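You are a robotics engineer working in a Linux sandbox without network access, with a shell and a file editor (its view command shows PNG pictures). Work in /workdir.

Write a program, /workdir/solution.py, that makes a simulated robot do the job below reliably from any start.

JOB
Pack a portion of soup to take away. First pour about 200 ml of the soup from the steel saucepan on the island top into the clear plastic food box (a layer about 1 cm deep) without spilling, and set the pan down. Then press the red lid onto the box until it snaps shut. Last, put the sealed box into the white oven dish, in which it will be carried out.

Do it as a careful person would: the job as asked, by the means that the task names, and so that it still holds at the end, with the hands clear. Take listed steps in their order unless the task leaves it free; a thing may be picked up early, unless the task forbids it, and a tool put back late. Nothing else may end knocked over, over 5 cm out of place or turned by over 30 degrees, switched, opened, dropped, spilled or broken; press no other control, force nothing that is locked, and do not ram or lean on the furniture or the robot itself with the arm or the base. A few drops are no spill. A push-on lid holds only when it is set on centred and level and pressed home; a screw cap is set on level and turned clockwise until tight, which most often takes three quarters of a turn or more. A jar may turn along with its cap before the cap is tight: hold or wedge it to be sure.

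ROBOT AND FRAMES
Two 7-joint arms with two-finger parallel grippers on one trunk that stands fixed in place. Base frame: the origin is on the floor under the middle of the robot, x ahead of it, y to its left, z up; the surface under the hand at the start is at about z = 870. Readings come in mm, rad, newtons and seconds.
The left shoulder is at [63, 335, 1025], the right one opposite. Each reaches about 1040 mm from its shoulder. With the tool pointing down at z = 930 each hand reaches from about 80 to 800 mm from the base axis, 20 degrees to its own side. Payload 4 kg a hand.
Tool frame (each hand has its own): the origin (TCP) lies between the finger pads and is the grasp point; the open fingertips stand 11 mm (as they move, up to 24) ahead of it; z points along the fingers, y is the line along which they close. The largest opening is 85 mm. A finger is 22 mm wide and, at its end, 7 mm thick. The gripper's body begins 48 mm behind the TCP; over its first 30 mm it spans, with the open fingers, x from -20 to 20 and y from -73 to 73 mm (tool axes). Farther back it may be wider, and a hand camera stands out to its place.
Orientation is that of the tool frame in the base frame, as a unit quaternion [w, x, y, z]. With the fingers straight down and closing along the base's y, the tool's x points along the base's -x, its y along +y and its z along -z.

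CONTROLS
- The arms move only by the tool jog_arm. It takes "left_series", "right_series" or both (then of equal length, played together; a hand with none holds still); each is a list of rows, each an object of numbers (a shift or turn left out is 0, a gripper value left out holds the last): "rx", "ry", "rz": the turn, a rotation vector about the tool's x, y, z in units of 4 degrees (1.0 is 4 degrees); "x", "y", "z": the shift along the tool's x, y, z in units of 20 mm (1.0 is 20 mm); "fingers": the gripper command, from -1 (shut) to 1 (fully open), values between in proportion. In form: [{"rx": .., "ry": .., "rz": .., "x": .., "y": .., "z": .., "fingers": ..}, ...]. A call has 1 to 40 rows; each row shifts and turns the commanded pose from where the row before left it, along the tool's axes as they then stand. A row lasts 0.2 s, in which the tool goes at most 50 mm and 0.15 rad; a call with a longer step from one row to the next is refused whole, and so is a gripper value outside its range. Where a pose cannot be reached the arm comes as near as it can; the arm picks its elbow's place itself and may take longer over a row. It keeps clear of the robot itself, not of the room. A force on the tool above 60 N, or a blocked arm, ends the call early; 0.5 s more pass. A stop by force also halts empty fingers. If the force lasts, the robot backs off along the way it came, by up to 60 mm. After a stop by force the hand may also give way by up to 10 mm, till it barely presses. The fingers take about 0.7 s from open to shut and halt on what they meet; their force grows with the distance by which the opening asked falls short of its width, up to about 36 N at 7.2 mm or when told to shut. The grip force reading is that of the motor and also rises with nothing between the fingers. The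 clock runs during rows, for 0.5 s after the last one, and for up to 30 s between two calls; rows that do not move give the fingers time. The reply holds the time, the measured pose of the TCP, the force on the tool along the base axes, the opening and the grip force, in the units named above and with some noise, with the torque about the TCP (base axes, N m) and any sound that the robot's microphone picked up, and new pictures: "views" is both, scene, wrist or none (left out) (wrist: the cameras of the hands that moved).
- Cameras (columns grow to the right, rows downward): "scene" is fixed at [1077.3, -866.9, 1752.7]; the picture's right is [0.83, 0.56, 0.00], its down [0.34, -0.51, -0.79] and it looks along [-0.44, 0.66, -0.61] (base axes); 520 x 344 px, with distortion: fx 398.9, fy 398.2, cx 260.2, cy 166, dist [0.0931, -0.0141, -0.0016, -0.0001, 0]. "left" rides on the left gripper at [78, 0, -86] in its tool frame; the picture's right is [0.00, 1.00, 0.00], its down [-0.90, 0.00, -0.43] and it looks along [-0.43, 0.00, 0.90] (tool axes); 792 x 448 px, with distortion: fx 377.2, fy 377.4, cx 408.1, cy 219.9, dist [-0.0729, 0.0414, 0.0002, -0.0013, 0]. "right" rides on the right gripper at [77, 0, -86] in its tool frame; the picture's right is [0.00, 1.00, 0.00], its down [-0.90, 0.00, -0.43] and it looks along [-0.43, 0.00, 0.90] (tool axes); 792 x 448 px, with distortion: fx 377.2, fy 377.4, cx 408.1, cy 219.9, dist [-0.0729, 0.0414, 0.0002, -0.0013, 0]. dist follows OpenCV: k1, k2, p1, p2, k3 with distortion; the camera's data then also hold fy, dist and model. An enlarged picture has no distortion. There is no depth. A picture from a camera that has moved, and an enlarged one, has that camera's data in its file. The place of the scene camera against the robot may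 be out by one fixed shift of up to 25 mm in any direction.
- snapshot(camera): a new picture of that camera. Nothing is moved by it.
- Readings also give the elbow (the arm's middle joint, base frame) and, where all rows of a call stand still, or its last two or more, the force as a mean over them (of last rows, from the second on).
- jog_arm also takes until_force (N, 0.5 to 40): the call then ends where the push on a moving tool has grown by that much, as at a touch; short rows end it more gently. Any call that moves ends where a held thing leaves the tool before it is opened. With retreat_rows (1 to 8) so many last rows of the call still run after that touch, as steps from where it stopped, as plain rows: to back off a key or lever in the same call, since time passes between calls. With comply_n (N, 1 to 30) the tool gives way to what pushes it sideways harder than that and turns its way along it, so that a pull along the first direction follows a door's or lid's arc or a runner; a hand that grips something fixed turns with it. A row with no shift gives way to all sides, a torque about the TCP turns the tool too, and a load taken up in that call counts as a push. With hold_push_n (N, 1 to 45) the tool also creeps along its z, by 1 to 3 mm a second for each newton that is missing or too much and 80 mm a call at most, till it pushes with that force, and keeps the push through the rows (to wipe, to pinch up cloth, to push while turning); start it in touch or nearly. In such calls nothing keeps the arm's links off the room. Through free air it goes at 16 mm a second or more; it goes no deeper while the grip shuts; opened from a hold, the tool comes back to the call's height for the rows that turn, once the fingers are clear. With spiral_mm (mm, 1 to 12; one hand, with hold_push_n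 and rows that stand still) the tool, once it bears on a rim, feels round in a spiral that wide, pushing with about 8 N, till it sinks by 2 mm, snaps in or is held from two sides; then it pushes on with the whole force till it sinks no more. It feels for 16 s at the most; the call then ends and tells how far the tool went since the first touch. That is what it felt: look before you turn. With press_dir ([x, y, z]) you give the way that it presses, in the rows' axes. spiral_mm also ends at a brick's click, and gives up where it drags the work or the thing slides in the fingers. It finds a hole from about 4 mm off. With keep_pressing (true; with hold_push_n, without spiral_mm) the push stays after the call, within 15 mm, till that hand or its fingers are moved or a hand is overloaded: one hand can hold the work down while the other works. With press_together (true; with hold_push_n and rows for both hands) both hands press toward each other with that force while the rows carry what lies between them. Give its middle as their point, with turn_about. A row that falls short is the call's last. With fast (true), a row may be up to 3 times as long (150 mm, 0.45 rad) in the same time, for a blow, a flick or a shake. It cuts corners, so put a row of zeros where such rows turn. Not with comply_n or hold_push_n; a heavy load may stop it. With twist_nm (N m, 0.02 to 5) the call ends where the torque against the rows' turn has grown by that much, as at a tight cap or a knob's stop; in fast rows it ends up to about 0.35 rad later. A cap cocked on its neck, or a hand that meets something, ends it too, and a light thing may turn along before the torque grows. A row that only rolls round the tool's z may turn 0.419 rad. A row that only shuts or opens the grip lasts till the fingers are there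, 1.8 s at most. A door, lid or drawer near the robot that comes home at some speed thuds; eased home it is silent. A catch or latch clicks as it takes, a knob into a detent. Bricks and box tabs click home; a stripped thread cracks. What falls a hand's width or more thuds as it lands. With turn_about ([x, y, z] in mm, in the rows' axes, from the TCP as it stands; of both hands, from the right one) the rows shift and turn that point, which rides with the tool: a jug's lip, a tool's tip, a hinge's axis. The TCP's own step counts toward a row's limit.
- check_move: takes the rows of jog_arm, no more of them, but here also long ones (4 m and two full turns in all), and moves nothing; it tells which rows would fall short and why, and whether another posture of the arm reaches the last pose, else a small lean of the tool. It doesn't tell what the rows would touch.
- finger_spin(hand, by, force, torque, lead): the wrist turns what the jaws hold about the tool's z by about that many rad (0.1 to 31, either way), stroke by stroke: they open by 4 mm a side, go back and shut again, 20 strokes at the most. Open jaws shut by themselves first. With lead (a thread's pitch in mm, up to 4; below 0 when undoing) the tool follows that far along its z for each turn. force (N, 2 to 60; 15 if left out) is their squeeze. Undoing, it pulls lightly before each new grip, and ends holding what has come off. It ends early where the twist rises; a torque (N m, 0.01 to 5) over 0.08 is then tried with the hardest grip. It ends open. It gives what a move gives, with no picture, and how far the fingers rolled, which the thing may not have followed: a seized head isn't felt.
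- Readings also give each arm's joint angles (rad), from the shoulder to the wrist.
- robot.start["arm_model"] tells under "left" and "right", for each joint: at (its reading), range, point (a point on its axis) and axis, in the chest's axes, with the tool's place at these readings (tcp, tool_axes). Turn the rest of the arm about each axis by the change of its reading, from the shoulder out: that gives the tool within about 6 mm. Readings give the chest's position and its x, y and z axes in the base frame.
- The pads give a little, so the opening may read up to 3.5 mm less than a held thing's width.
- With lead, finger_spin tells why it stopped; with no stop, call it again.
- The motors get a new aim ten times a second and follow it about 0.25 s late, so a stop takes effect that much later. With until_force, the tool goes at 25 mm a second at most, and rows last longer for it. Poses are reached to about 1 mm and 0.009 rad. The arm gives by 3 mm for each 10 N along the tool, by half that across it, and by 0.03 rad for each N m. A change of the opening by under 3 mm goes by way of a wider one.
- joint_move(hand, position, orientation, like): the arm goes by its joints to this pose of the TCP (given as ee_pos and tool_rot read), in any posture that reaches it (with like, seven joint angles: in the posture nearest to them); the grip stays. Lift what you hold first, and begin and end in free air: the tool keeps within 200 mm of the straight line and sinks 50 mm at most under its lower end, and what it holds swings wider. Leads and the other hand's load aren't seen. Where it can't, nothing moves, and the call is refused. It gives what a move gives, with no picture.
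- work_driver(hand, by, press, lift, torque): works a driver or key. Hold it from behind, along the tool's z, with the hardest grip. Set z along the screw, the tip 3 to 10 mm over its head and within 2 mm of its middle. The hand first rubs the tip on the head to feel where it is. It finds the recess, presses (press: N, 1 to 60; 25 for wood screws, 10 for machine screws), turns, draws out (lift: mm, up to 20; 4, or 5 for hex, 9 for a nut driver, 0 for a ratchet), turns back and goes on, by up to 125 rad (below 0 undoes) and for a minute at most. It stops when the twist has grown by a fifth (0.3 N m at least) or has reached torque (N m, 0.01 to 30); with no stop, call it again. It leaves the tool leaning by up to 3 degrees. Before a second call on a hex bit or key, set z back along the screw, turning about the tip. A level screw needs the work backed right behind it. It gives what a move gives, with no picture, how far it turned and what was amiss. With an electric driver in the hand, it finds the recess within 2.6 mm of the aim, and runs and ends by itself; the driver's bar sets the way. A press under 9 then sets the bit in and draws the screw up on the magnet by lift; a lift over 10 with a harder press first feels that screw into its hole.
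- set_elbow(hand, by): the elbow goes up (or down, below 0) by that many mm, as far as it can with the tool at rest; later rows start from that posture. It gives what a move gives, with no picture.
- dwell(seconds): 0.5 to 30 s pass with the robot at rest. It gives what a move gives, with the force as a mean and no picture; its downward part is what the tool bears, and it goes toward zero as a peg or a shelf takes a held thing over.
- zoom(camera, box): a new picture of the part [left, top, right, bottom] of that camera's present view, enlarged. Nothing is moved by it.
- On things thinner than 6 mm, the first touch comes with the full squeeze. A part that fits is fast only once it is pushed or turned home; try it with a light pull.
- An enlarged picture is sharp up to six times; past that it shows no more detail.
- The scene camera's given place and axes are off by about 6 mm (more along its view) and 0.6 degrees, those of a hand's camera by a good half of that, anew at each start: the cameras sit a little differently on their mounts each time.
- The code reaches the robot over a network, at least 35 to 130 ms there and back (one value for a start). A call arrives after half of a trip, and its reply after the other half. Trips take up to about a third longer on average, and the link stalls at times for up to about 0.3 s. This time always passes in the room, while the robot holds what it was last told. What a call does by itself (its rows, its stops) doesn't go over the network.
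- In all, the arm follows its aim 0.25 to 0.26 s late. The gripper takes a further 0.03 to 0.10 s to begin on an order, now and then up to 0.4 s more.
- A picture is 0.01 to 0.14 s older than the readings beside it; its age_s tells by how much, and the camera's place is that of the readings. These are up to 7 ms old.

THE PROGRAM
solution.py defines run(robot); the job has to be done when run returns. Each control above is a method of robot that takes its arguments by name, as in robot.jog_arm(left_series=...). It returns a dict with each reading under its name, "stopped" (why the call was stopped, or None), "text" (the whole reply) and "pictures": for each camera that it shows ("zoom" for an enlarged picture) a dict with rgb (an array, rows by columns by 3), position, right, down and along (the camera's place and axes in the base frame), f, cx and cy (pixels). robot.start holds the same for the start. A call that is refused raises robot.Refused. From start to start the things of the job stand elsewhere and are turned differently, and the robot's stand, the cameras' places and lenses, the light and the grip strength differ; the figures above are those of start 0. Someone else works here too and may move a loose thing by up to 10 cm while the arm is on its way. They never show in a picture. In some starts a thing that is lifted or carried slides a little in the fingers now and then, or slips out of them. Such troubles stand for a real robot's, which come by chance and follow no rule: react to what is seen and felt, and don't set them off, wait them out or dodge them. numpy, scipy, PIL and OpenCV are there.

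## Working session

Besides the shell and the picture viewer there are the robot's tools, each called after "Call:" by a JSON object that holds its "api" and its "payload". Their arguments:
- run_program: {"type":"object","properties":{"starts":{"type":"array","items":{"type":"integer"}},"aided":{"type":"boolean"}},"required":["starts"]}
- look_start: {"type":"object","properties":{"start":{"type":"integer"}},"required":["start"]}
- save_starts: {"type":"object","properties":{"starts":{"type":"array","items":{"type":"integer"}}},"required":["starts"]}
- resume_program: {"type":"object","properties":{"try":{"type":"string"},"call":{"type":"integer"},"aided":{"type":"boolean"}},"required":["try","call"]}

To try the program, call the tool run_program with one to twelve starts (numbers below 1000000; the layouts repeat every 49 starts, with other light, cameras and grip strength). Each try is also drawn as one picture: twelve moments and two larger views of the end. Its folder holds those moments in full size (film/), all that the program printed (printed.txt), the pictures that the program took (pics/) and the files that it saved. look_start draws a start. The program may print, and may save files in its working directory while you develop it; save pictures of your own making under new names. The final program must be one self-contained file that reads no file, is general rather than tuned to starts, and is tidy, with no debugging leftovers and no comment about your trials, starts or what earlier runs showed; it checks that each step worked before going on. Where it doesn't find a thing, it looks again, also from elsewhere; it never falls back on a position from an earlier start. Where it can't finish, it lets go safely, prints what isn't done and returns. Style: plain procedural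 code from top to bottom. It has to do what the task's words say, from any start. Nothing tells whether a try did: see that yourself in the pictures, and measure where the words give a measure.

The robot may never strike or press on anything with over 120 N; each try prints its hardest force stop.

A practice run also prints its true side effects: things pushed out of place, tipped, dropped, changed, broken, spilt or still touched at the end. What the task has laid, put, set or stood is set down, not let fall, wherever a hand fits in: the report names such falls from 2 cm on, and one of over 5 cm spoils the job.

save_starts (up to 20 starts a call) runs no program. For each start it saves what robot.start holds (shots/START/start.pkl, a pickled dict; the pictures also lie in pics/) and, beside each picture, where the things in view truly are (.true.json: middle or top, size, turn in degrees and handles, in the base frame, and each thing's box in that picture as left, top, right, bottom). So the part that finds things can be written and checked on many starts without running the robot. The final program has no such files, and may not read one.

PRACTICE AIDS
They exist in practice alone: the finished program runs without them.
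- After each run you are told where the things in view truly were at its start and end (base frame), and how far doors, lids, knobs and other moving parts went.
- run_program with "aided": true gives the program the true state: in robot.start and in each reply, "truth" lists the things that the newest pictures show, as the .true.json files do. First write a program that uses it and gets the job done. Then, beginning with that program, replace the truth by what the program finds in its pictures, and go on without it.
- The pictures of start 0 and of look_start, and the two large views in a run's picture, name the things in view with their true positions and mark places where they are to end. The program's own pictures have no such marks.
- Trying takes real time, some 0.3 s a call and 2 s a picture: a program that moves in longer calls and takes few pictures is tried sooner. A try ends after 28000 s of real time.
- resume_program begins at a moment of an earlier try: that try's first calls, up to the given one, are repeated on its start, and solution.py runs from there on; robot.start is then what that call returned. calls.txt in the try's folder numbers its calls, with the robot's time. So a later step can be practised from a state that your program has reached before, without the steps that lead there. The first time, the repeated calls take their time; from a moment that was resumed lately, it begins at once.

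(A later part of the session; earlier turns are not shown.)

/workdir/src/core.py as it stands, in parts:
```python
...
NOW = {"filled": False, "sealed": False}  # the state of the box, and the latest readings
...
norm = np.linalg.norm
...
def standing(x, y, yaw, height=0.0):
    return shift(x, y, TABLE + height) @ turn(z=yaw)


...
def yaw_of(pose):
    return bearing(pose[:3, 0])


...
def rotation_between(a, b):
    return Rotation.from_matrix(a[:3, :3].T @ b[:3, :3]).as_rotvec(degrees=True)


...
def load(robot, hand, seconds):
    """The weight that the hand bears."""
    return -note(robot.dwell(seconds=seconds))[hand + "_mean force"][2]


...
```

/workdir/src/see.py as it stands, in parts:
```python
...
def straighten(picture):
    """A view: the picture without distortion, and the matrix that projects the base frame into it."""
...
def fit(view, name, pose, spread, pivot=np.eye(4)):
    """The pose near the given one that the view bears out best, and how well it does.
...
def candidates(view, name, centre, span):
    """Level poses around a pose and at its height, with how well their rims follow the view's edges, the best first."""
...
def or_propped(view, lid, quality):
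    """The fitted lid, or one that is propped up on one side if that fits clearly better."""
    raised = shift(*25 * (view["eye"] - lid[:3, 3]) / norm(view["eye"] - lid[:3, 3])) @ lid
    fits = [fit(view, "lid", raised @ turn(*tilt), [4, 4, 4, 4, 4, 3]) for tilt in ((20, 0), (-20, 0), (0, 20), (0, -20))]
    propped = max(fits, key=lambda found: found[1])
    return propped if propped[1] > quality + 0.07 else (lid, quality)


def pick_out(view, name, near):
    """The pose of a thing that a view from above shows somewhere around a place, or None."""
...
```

View /workdir/runs/055_start147/film.png

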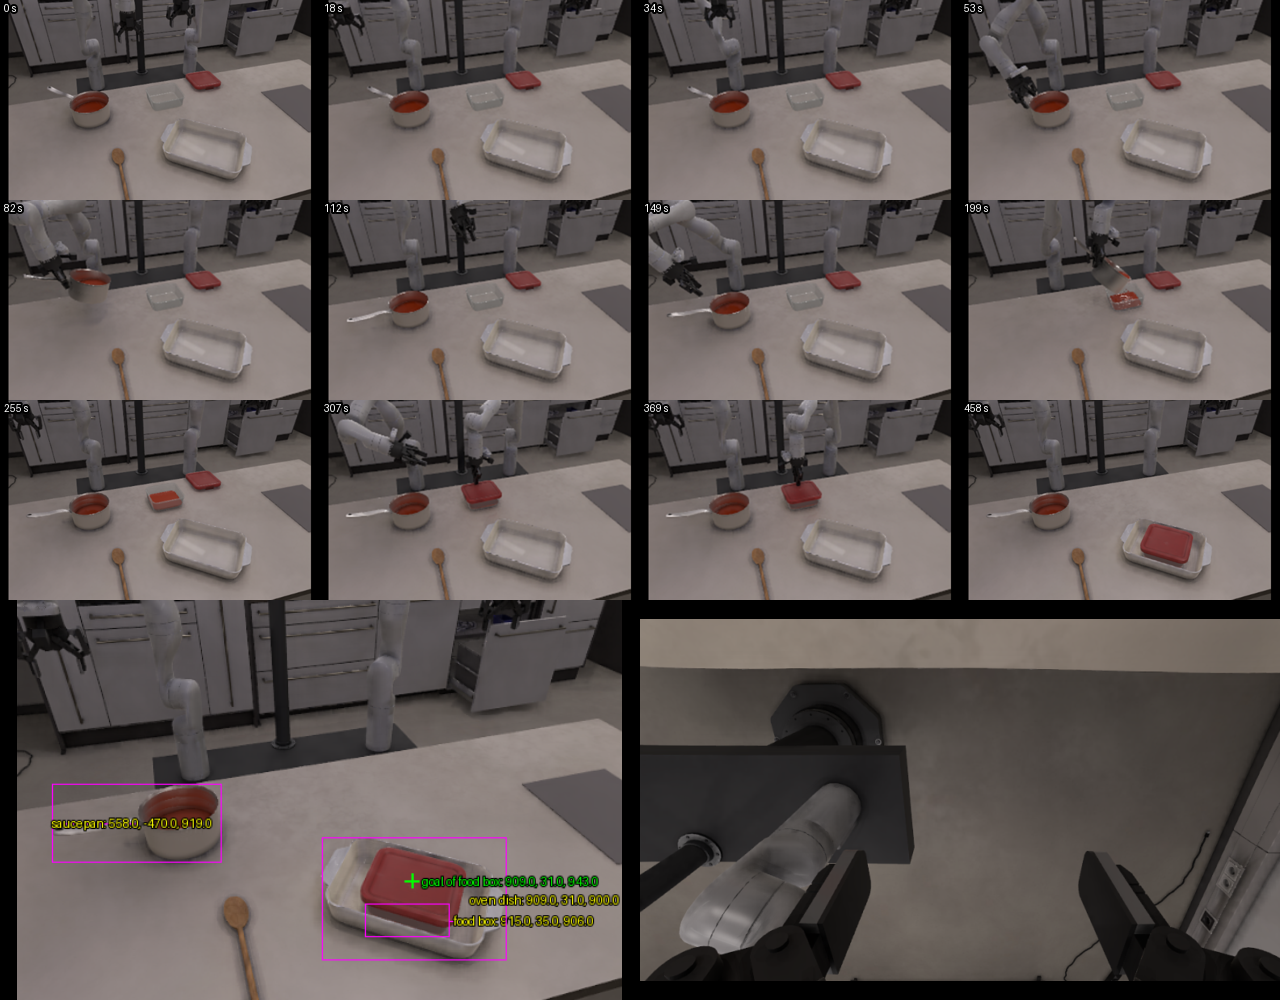

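```bash
cd /workdir; cat > ends.py <<'EOF'
import sys,glob
from PIL import Image,ImageDraw
ds=sorted(glob.glob(f'runs/{sys.argv[1]}_*'))
W,H=480,318
m=Image.new('RGB',(W*4,H*((len(ds)+3)//4)))
for i,d in enumerate(ds):
    im=Image.open(d+'/film.png').convert('RGB').crop((17,600,622,1000)).resize((W,H))
    ImageDraw.Draw(im).text((4,4),d[5:],fill='yellow'); m.paste(im,(i%4*W,i//4*H))
m.save('view/ends.png')
EOF
python3 ends.py 055; cat runs/055_start147/pics/157_zoom.json; grep -c . runs/055_start147/calls.txt; sed -n 30,80p runs/055_start147/calls.txt | tr '\n' ';'
```

```text
{"position": [473.3, -332.7, 1245.4], "right": [0.9881, -0.1534, -0.0026], "down": [-0.1211, -0.7693, -0.6274], "along": [0.0943, 0.6202, -0.7787], "f": 541.4, "cx": 396.0, "cy": 267.4, "age_s": 0.042}197
30 54.0 s jog_arm;31 57.2 s jog_arm;32 58.4 s jog_arm;33 62.9 s jog_arm;34 69.0 s jog_arm;35 69.0 s zoom;36 76.1 s jog_arm;37 76.2 s zoom;38 82.3 s jog_arm;39 87.2 s jog_arm;40 88.8 s dwell;41 91.2 s jog_arm;42 93.6 s jog_arm;43 94.7 s jog_arm;44 97.3 s jog_arm;45 98.4 s jog_arm;46 99.2 s jog_arm;47 105.2 s joint_move;48 105.3 s snapshot;49 106.4 s jog_arm;50 109.5 s joint_move;51 109.5 s snapshot;52 112.4 s jog_arm;53 114.5 s joint_move;54 115.5 s jog_arm;55 115.6 s snapshot;56 117.5 s jog_arm;57 122.7 s jog_arm;58 123.8 s jog_arm;59 129.4 s jog_arm;60 130.6 s jog_arm;61 131.9 s jog_arm;62 133.2 s jog_arm;63 135.5 s joint_move;64 135.6 s snapshot;65 136.8 s jog_arm;66 139.4 s joint_move;67 139.4 s snapshot;68 140.2 s zoom;69 142.2 s jog_arm;70 148.9 s joint_move;71 149.9 s jog_arm;72 149.9 s snapshot;73 151.4 s jog_arm;74 151.4 s snapshot;75 152.9 s jog_arm;76 155.4 s jog_arm;77 156.6 s jog_arm;78 159.7 s jog_arm;79 160.7 s jog_arm;80 164.5 s jog_arm;
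```

View /workdir/view/ends.png

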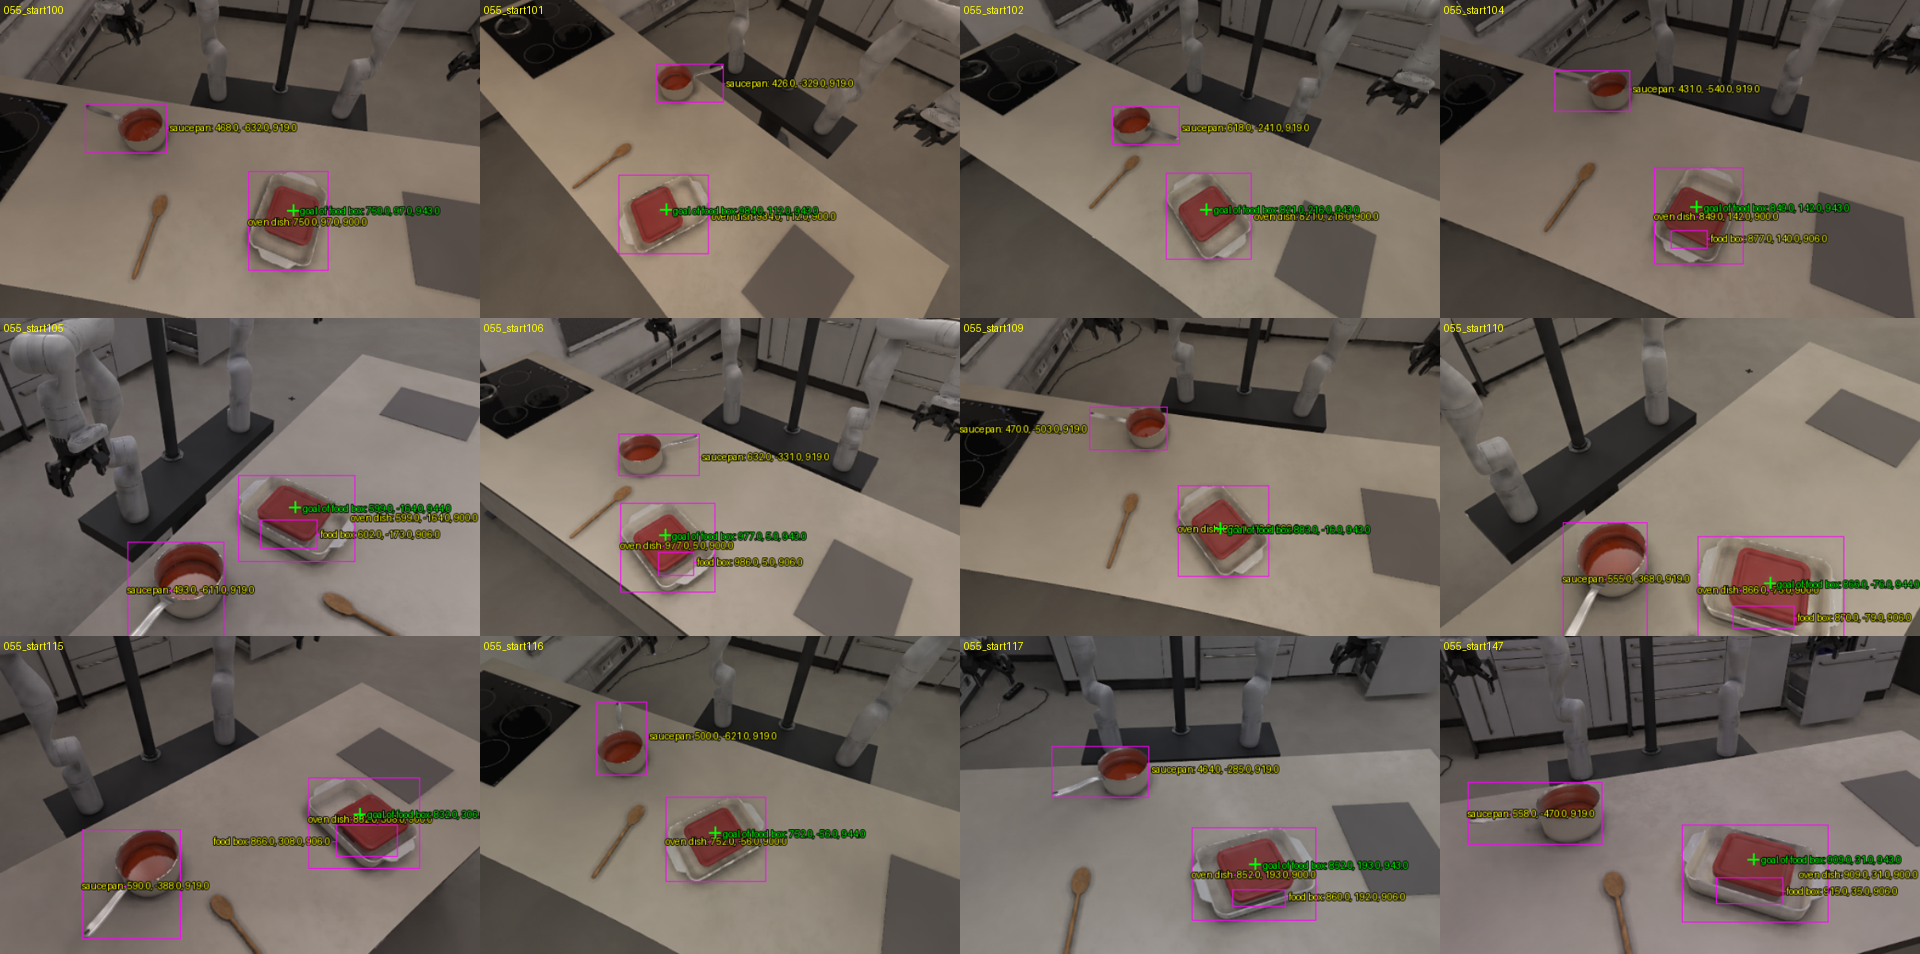

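View /workdir/runs/055_start147/pics/157_zoom.png

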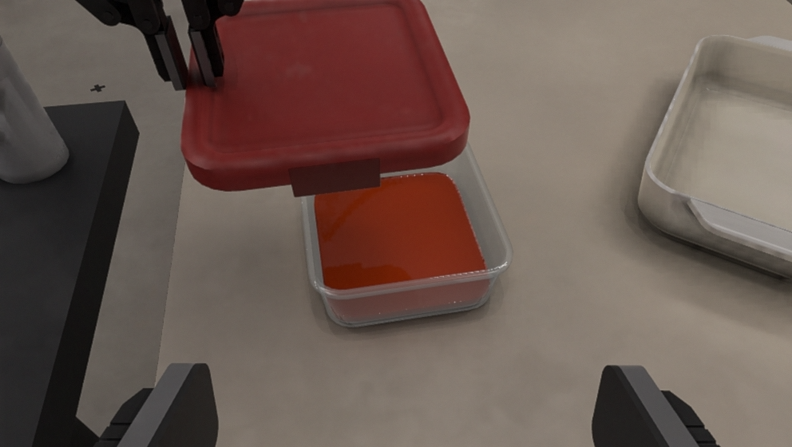

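```bash
cd /workdir; cat > calls.py <<'EOF'
import sys,glob
S={'joint_move':'J','snapshot':'s','zoom':'z','jog_arm':'.','dwell':'W'}
for d in sorted(glob.glob(f'runs/{sys.argv[1]}*')):
    print(d[5:].replace('_start','s'),''.join(S.get(l.split()[3],'?') for l in open(d+'/calls.txt') if l.strip()))
EOF
python3 calls.py 055
```

```text
055s100 JJs.JsJs.Jsz.J.s.s.......z.zW.........W..W....Js.JsJ.JsJ.J.s.s.....Jz.z.....J.J............J.Js.J............J.s.s......Js.J............J.s.s.....Jz.z.....J.J........JsJs.Js.J.s......J.JsJ.JsJ.J.s.s....s........J.Js.JsJ
055s101 JJs.JsJs.JszJ.J.s.s.......z.zW.............W..W....Js.Js.Js.J.s.s.....Jz.z.....J.J.........JsJs.Js.J.s.......Js.Js.J.s.s....s........Js.JsJ
055s102 JJs.JsJs.Jsz.J.s.s.......z.zW............W..W....Js.JsJ.Js.J.s.s.....Jz.z......J.JsJs.JsJ.J........J.JsJs.Js.JsJ.J.s.......JsJ.JsJ.J.s.s....s........J.Js.JsJ
055s104 JJs.JsJs.JsJ.J.s........JsJ.JszJ.J.s.s.......z.sz..s.W.....JsJ.JsJs.JsJs.Js.J.s......J.JsJ.JszJ.J.s.s.......z.zW...........W..W....J.Js.Js.J.s.s.....Jz.z.....J.J.........Js.Js.J.s.s....s..........Js.JsJ
055s105 JJs.JsJs.JsJ.J.s........JsJ.JszJ.J.s.s.......z..zW............W...W.....Js.Js.Js.J.s.s.....Jz.z.....J.J........JsJs.JsJ.JsJ.J.s.......JsJ.JsJ.J.s.s....s........J.Js.JsJ
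055s106 JJs.JsJs.Jsz.J.s.s.......z..zW............W...W....Js.JsJ.JsJ.J.s.s.....Jz.z.....J.J........J.JsJs.Js.J.s.s....s.........Js.JsJ
055s109 JJs.JsJs.Js.J.s.......Js.Jsz.J.s.s.......z.zW............W..W....Js.JsJ.Js.J.s.s.....Jz.z.....J.J........JsJs.Js.J.s.......Js.JsJ.J.s.s....s........J.Js.JsJ
055s110 JJs.JsJs.JsJs.JsJs.Js.J.s........JsJ.JszJ.J.s.s.......z.z....JsJ.JsJ.J.s.......JsJ.JszJ.J.s.s.......z.zW...........W..W....J.Js.Js.J.s.s........JsJs.JsJ.Js.J.s.s.....Jz.z.....J.J........JsJ.JsJ.J.s.......JsJ.JsJ.J.s.s....s........J.Js.JsJ
055s115 JJs.JsJs.JszJ.J.s.s.......z.zW............W..W.....Js.Js.JsJ.J.s.s.....Jz.z.....J.J.........JsJs.Js.J.s.s....s........Js.JsJ
055s116 JJs.JsJs.JszJ.J.s.s.......z..zW............W..W....Js.JsJ.JsJ.J.s.s.....Jz.z.....J.J......J.JsJs.Js.J.s.......Js.Js.J.s.s....s.........Js.JsJ
055s117 JJs.JsJs.JszJ.J.s.s.......z.zW............W..W....Js.Js.Js.J.s.s........Js.Js.J.s.s.......JsJs.JsJ.Js.J.s.s........JsJs.JsJ.Js.J.s.s........JsJs.JsJ.Js.J.s.s.....Jz.z.....J.J........JsJs.Js.J.s.s....s..........Js.JsJ
055s147 JJs.JsJs.Js.Js.Js.Jsz.J.s.s.......z.z..W......Js.Js.J.s.......Js.Jsz.J.s.s........W.............W..W....Js.JsJ.JsJ.J.s.s.....Jz.z.....J.J.........JsJs.Js.J.s......J.JsJ.Js.J.s.s....s.........Js.JsJ
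```

View /workdir/runs/055_start110/film.png

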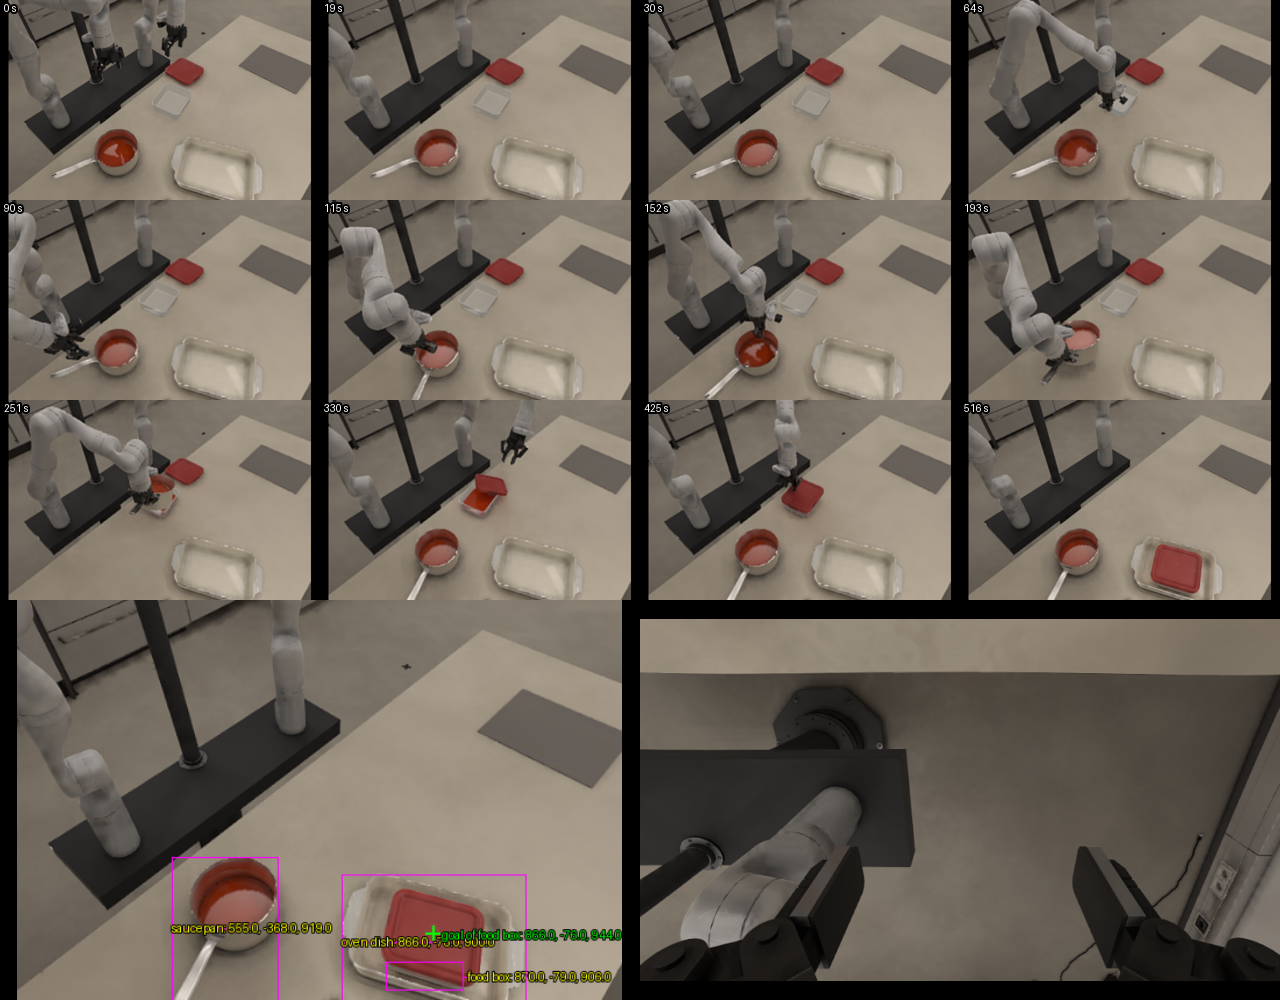

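```bash
cd /workdir; cat > pm.py <<'EOF'
import sys,glob
from PIL import Image,ImageDraw
d=sys.argv[1]; a,b=int(sys.argv[2]),int(sys.argv[3])
fs=[f for f in sorted(glob.glob(f'runs/{d}/pics/*.png')) if a<=int(f.split('/')[-1][:3])<=b]
W,H=480,272
m=Image.new('RGB',(W*4,H*((len(fs)+3)//4)))
for i,f in enumerate(fs):
    im=Image.open(f).convert('RGB').resize((W,H))
    ImageDraw.Draw(im).text((4,4),f.split('/')[-1],fill='yellow'); m.paste(im,(i%4*W,i//4*H))
m.save('view/'+(sys.argv[4] if len(sys.argv)>4 else 'pm')+'.png')
EOF
ls runs/055_start100/pics/*.png | xargs -n1 basename | tr '\n' ' '; echo; ls runs/055_start117/pics/*.png | xargs -n1 basename | tr '\n' ' '; python3 pm.py 055_start100 60 200 a; python3 pm.py 055_start117 55 195 b
```

```text
000_left.png 000_right.png 000_scene.png 004_scene.png 007_right.png 010_scene.png 013_right.png 014_zoom.png 020_right.png 022_right.png 033_zoom.png 036_zoom.png 065_scene.png 068_left.png 073_right.png 079_left.png 081_left.png 090_zoom.png 093_zoom.png 120_right.png 139_right.png 141_right.png 150_right.png 168_right.png 171_right.png 179_zoom.png 181_zoom.png 200_right.png 203_scene.png 206_left.png 210_left.png 222_right.png 226_left.png 231_right.png 233_right.png 239_right.png 253_left.png 256_left.png 
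000_left.png 000_right.png 000_scene.png 005_scene.png 008_right.png 011_scene.png 014_left.png 015_zoom.png 022_right.png 024_right.png 035_zoom.png 038_zoom.png 071_scene.png 074_left.png 078_left.png 082_left.png 085_left.png 096_left.png 100_left.png 104_left.png 106_left.png 117_left.png 120_scene.png 123_right.png 128_left.png 132_left.png 134_left.png 145_left.png 148_scene.png 151_right.png 155_left.png 160_left.png 162_left.png 173_left.png 175_scene.png 178_right.png 182_left.png 187_left.png 189_left.png 197_zoom.png 199_zoom.png 218_left.png 221_scene.png 224_left.png 228_left.png 230_left.png 236_left.png 250_left.png 253_left.png 
```

View /workdir/view/a.png

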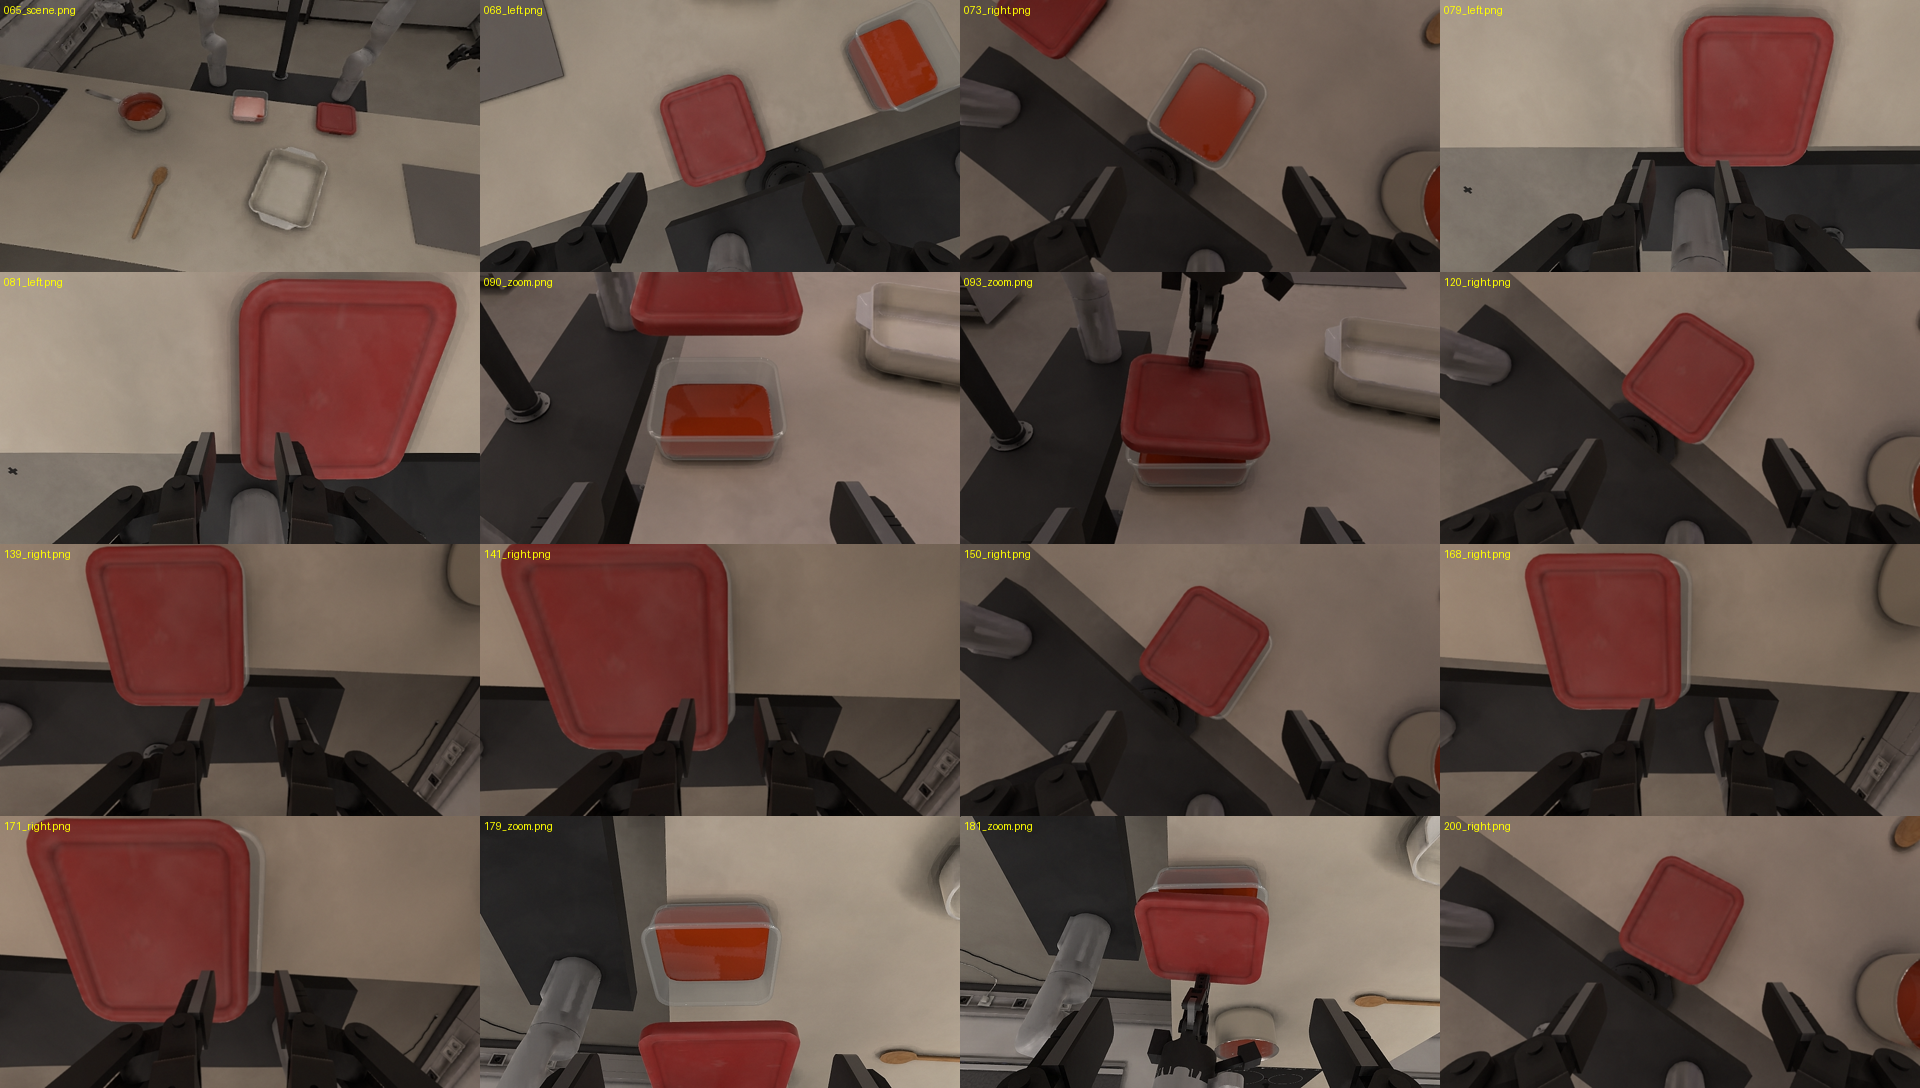

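View /workdir/view/b.png

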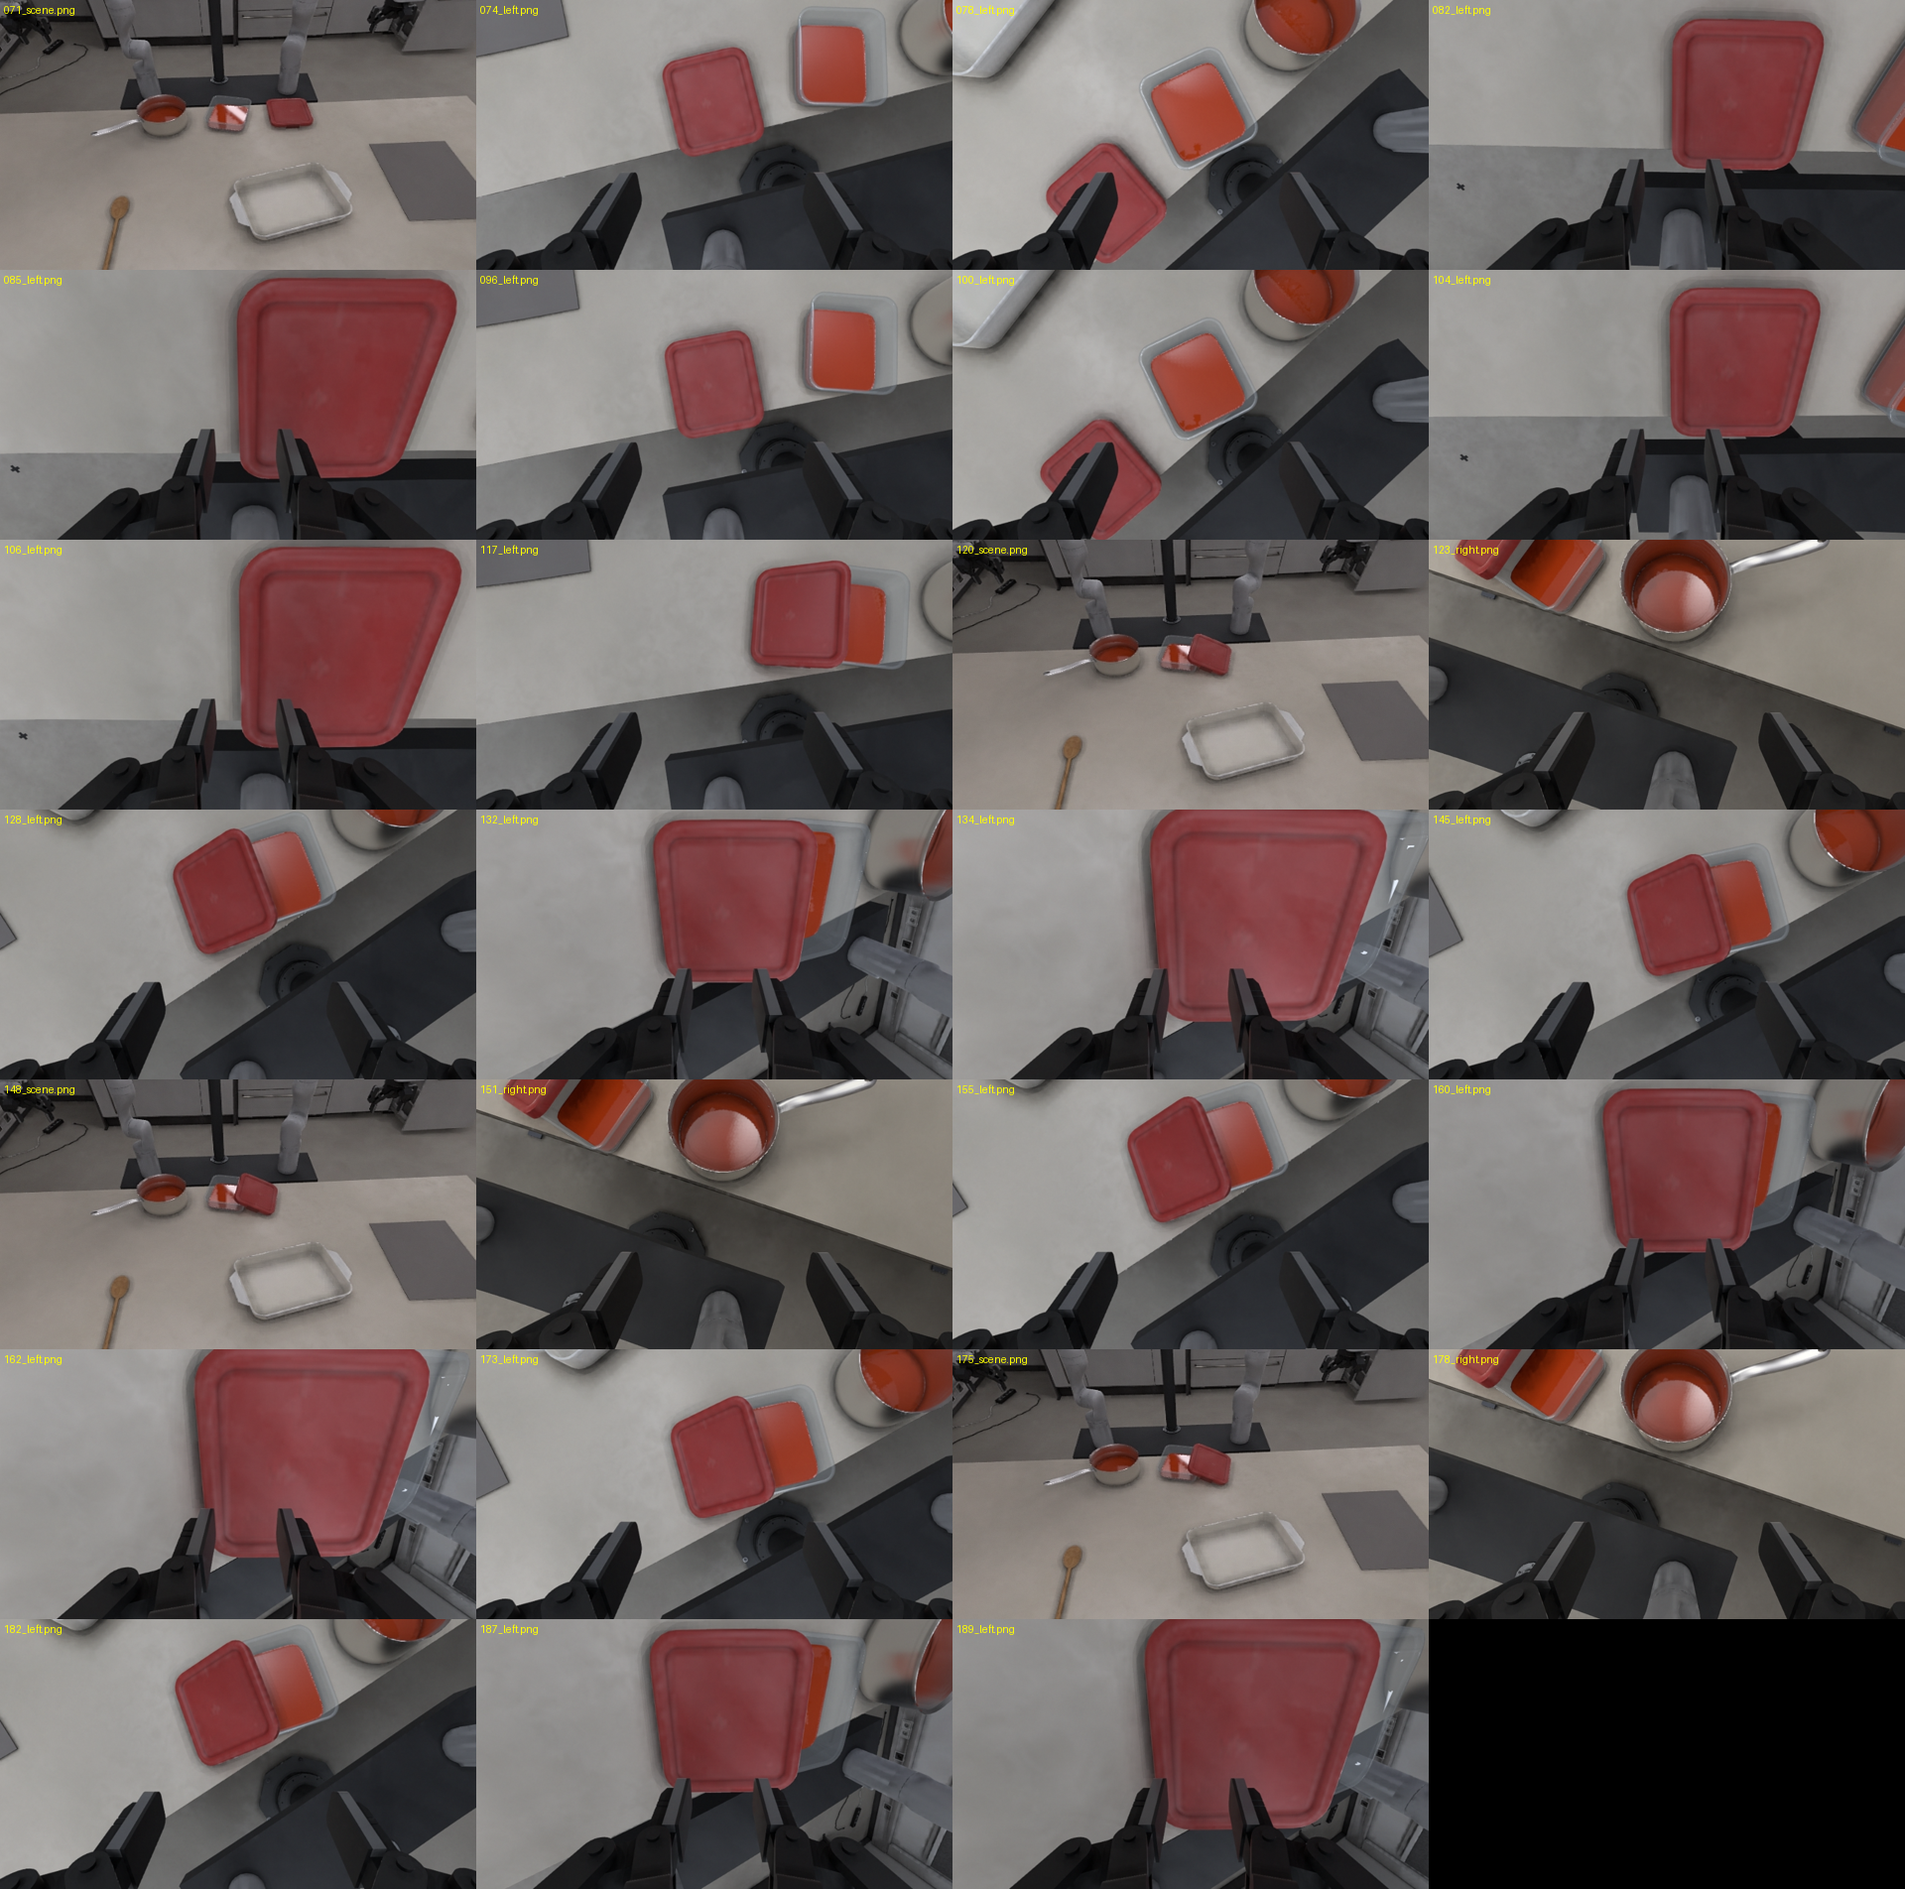

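```bash
cd /workdir; cat runs/055_start117/pics/145_left.json; echo; cat runs/055_start117/pics/148_scene.json; echo; cat > off.py <<'EOF'
import json,numpy as np,cv2,glob,sys,pickle
from PIL import Image
np.set_printoptions(precision=1,suppress=True,linewidth=200)
def DBG(s): 
    if VERB[0]: print(s)
VERB=[1]
exec(''.join(open(f'/workdir/src/{n}.py').read() for n in ('core','see','job')))
def pic(run,n):
    f=glob.glob(f'/workdir/runs/{run}/pics/{n:03d}_*.png')[0]
    d=json.load(open(f[:-3]+'json')); d['rgb']=np.array(Image.open(f).convert('RGB')); return d
def draw(view,items,out,scale=1):
    im=cv2.resize(view['image'].astype(np.uint8),None,fx=scale,fy=scale,interpolation=cv2.INTER_CUBIC)
    for pts,col in items:
        p=np.c_[pts,np.ones(len(pts))]@view['projection'].T
        for u,v in p[:,:2]/p[:,2:]: cv2.circle(im,(int((u+.5)*scale),int((v+.5)*scale)),1,col,-1)
    if out: Image.fromarray(im).save(out)
    return im
EOF
cat > /tmp/t.py <<'EOF'
exec(open('/workdir/off.py').read())
NOW['filled']=True
for n,near in ((117,(390,270)),(128,(420,130)),(145,(420,130)),(155,(420,130)),(173,(420,130)),(182,(420,130))):
    v=straighten(pic('055_start117',n)); print(n)
    p=pick_out(v,'lid',standing(*near,0))
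    print(None if p is None else (p[:3,3],rotation_between(standing(0,0,yaw_of(p)),p)))
EOF
export MALLOC_TRIM_THRESHOLD_=1000000000 MALLOC_MMAP_THRESHOLD_=1000000000 OMP_NUM_THREADS=1 OPENBLAS_NUM_THREADS=1; python3 /tmp/t.py
```

```text
{"position": [370.1, 169.3, 1314.2], "right": [-0.4701, -0.8826, -0.0005], "down": [-0.8807, 0.4691, -0.0659], "along": [0.0584, -0.0306, -0.9978], "f": 377.2, "cx": 408.1, "cy": 219.9, "fy": 377.4, "dist": [-0.0729, 0.0414, 0.0002, -0.0013, 0], "model": "radial", "age_s": 0.057}
{"position": [1332.1, -4.1, 1816.5], "right": [0.0606, 0.9982, 0.0], "down": [0.7346, -0.0446, -0.677], "along": [-0.6758, 0.041, -0.736], "f": 366.0, "cx": 260.2, "cy": 166.0, "fy": 365.3, "dist": [0.0931, -0.0141, -0.0016, -0.0001, 0], "model": "radial", "age_s": 0.101}
117
    cand lid s 0.61 q 0.56 [432.2 134.3 880.5]
    cand lid s 0.42 q 0.44 [407.7  51.5 875.3]
    cand lid s 0.36 q 0.34 [431.1  37.4 878.2]
    cand lid s 0.65 q 0.50 [428.1 138.8 923.5]
    cand lid s 0.44 q 0.39 [420.4  77.  922.7]
    cand lid s 0.34 q 0.39 [403.5  81.9 918.9]
None
128
    cand lid s 0.62 q 0.55 [432.3 135.1 877.6]
    cand lid s 0.44 q 0.41 [418.3  43.6 872.3]
    cand lid s 0.36 q 0.29 [427.5  42.1 882.5]
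    cand lid s 0.56 q 0.52 [428.4 128.3 923.2]
    cand lid s 0.41 q 0.32 [424.6  59.2 920.9]
    cand lid s 0.35 q 0.34 [401.   72.9 920.8]
(array([430.5, 138. , 906.2]), array([25.1,  1.5, -0.3]))
145
    cand lid s 0.58 q 0.50 [427.8 130.  879.2]
    cand lid s 0.44 q 0.41 [416.8  45.4 872.5]
    cand lid s 0.38 q 0.38 [426.9  37.3 877.8]
    cand lid s 0.55 q 0.54 [428.6 126.2 923. ]
    cand lid s 0.41 q 0.33 [424.3  68.1 922.6]
    cand lid s 0.37 q 0.38 [403.5  74.1 922.9]
None
155
    cand lid s 0.64 q 0.55 [432.7 130.8 878.2]
    cand lid s 0.44 q 0.40 [418.7  45.2 872.3]
    cand lid s 0.35 q 0.27 [426.6  37.1 874.6]
    cand lid s 0.56 q 0.49 [429.9 131.6 919.8]
    cand lid s 0.42 q 0.36 [420.6  64.8 923.8]
    cand lid s 0.35 q 0.34 [402.   73.9 921.4]
(array([430.7, 134.2, 906.8]), array([26.1,  0.5, -0.1]))
173
    cand lid s 0.57 q 0.50 [429.4 134.7 878.7]
    cand lid s 0.54 q 0.48 [431.5 134.4 875.9]
    cand lid s 0.45 q 0.48 [415.4  44.3 872. ]
    cand lid s 0.55 q 0.54 [429.9 130.1 923.3]
    cand lid s 0.41 q 0.33 [424.7  70.7 923.6]
    cand lid s 0.37 q 0.37 [403.9  75.7 921.6]
None
182
    cand lid s 0.62 q 0.55 [433.8 133.9 876.5]
    cand lid s 0.45 q 0.40 [417.6  45.3 870.9]
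    cand lid s 0.35 q 0.28 [426.3  38.  874.7]
    cand lid s 0.56 q 0.41 [429.3 129.9 919.3]
    cand lid s 0.42 q 0.35 [421.   58.1 920.8]
    cand lid s 0.35 q 0.34 [402.7  73.  921.3]
(array([432.2, 137.3, 905.8]), array([26.1,  0.5, -0.1]))
```

```bash
cd /workdir; cat > /tmp/t.py <<'EOF'
exec(open('/workdir/off.py').read())
VERB[0]=0
NOW['filled']=True
ims=[]
for n in (117,128,145,173):
    v=straighten(pic('055_start117',n))
    for pose,score in candidates(v,'lid',standing(420,130,0,6),330)[:2]:
        p,q=fit(v,'lid',pose,[4,4,3,3,3,3]); p2,q2=or_propped(v,p,q)
        print(n,f'{score:.2f} {q:.2f} {q2:.2f}',p2[:3,3])
# false positives: soup in box / pan
import random
fs=sorted(glob.glob('runs/05[124]*/log*.pkl')); random.seed(1); random.shuffle(fs)
k=0
for f in fs:
    L=pickle.load(open(f,'rb'))
    if not ((L['tag']=='pick box' and L['now']['filled']) or L['tag']=='pick pan') or L['camera']=='scene': continue
    name={'pick box':'food box','pick pan':'saucepan'}[L['tag']]
    if name not in L['truth']: continue
    v=straighten(L['pic']); c=v['eye']+v['along']*(v['eye'][2]-920)/-v['along'][2]
    out=[]
    for h in (6,54):
        for pose,score in candidates(v,'lid',standing(*c[:2],0,h),330)[:3]:
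            if norm(pose[:2,3]-c[:2])<90:
                p,q=fit(v,'lid',pose,[4,4,3,3,3,3]); out.append((score+q,score,p,q))
    if out:
        _,score,p,q=max(out,key=lambda o:o[0]); p2,q2=or_propped(v,p,q)
        print(f[5:],L['tag'],f'{score:.2f} {q:.2f} {q2:.2f}')
    k+=1
    if k>50: break
EOF
export MALLOC_TRIM_THRESHOLD_=1000000000 MALLOC_MMAP_THRESHOLD_=1000000000 OMP_NUM_THREADS=1 OPENBLAS_NUM_THREADS=1; time python3 /tmp/t.py
```

```text
117 0.62 0.50 0.64 [430.1 139.3 910.9]
117 0.42 0.43 0.43 [407.9  50.6 873.4]
128 0.62 0.55 0.77 [430.5 138.  906.2]
128 0.44 0.41 0.41 [418.3  43.6 872.3]
145 0.58 0.50 0.71 [430.2 134.5 907.6]
145 0.44 0.41 0.41 [416.8  45.4 872.5]
173 0.57 0.50 0.71 [431.8 138.6 907.7]
173 0.54 0.48 0.71 [431.9 138.7 906. ]Traceback (most recent call last):
  File "/tmp/t.py", line 16, in <module>
    if not ((L['tag']=='pick box' and L['now']['filled']) or L['tag']=='pick pan') or L['camera']=='scene': continue
                                      ~~~~~~~~^^^^^^^^^^
KeyError: 'filled'

real	0m3.478s
user	0m3.265s
sys	0m0.168s
```

```bash
cd /workdir; sed -i "s/L\['now'\]\['filled'\]/L['now'].get('filled',L['now']['time']>150)/" /tmp/t.py; export MALLOC_TRIM_THRESHOLD_=1000000000 MALLOC_MMAP_THRESHOLD_=1000000000 OMP_NUM_THREADS=1 OPENBLAS_NUM_THREADS=1; time python3 /tmp/t.py | tail -n +9 | sort -k6 -n | tail -25
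```

```text
052_start42/log002.pkl pick pan 0.51 0.24 0.33
052_start43/log006.pkl pick pan 0.50 0.25 0.33
054_start48/log002.pkl pick pan 0.54 0.26 0.33
054_start59/log002.pkl pick pan 0.37 0.24 0.34
052_start39/log002.pkl pick pan 0.49 0.28 0.36
052_start37/log002.pkl pick pan 0.49 0.27 0.37
051_start15/log002.pkl pick pan 0.48 0.29 0.38
051_start26/log007.pkl pick pan 0.50 0.28 0.38
052_start39/log017.pkl pick box 0.52 0.45 0.45
054_start21/log021.pkl pick box 0.52 0.46 0.46
052_start22/log026.pkl pick box 0.53 0.48 0.48
052_start41/log014.pkl pick box 0.50 0.48 0.48
051_start23/log017.pkl pick box 0.51 0.49 0.49
052_start46/log015.pkl pick box 0.53 0.49 0.49
054_start47/log019.pkl pick box 0.49 0.49 0.49
054_start63/log017.pkl pick box 0.52 0.49 0.49
051_start29/log023.pkl pick box 0.53 0.50 0.50
051_start33/log024.pkl pick box 0.53 0.50 0.50
054_start48/log017.pkl pick box 0.54 0.50 0.50
054_start65/log014.pkl pick box 0.56 0.50 0.50
051_start27/log018.pkl pick box 0.55 0.51 0.51
054_start54/log017.pkl pick box 0.52 0.51 0.51
052_start40/log014.pkl pick box 0.57 0.52 0.52
052_start42/log014.pkl pick box 0.54 0.52 0.52
051_start44/log002.pkl pick pan 0.90 0.83 0.83
real	0m43.099s
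user	0m40.582s
sys	0m0.909s
```

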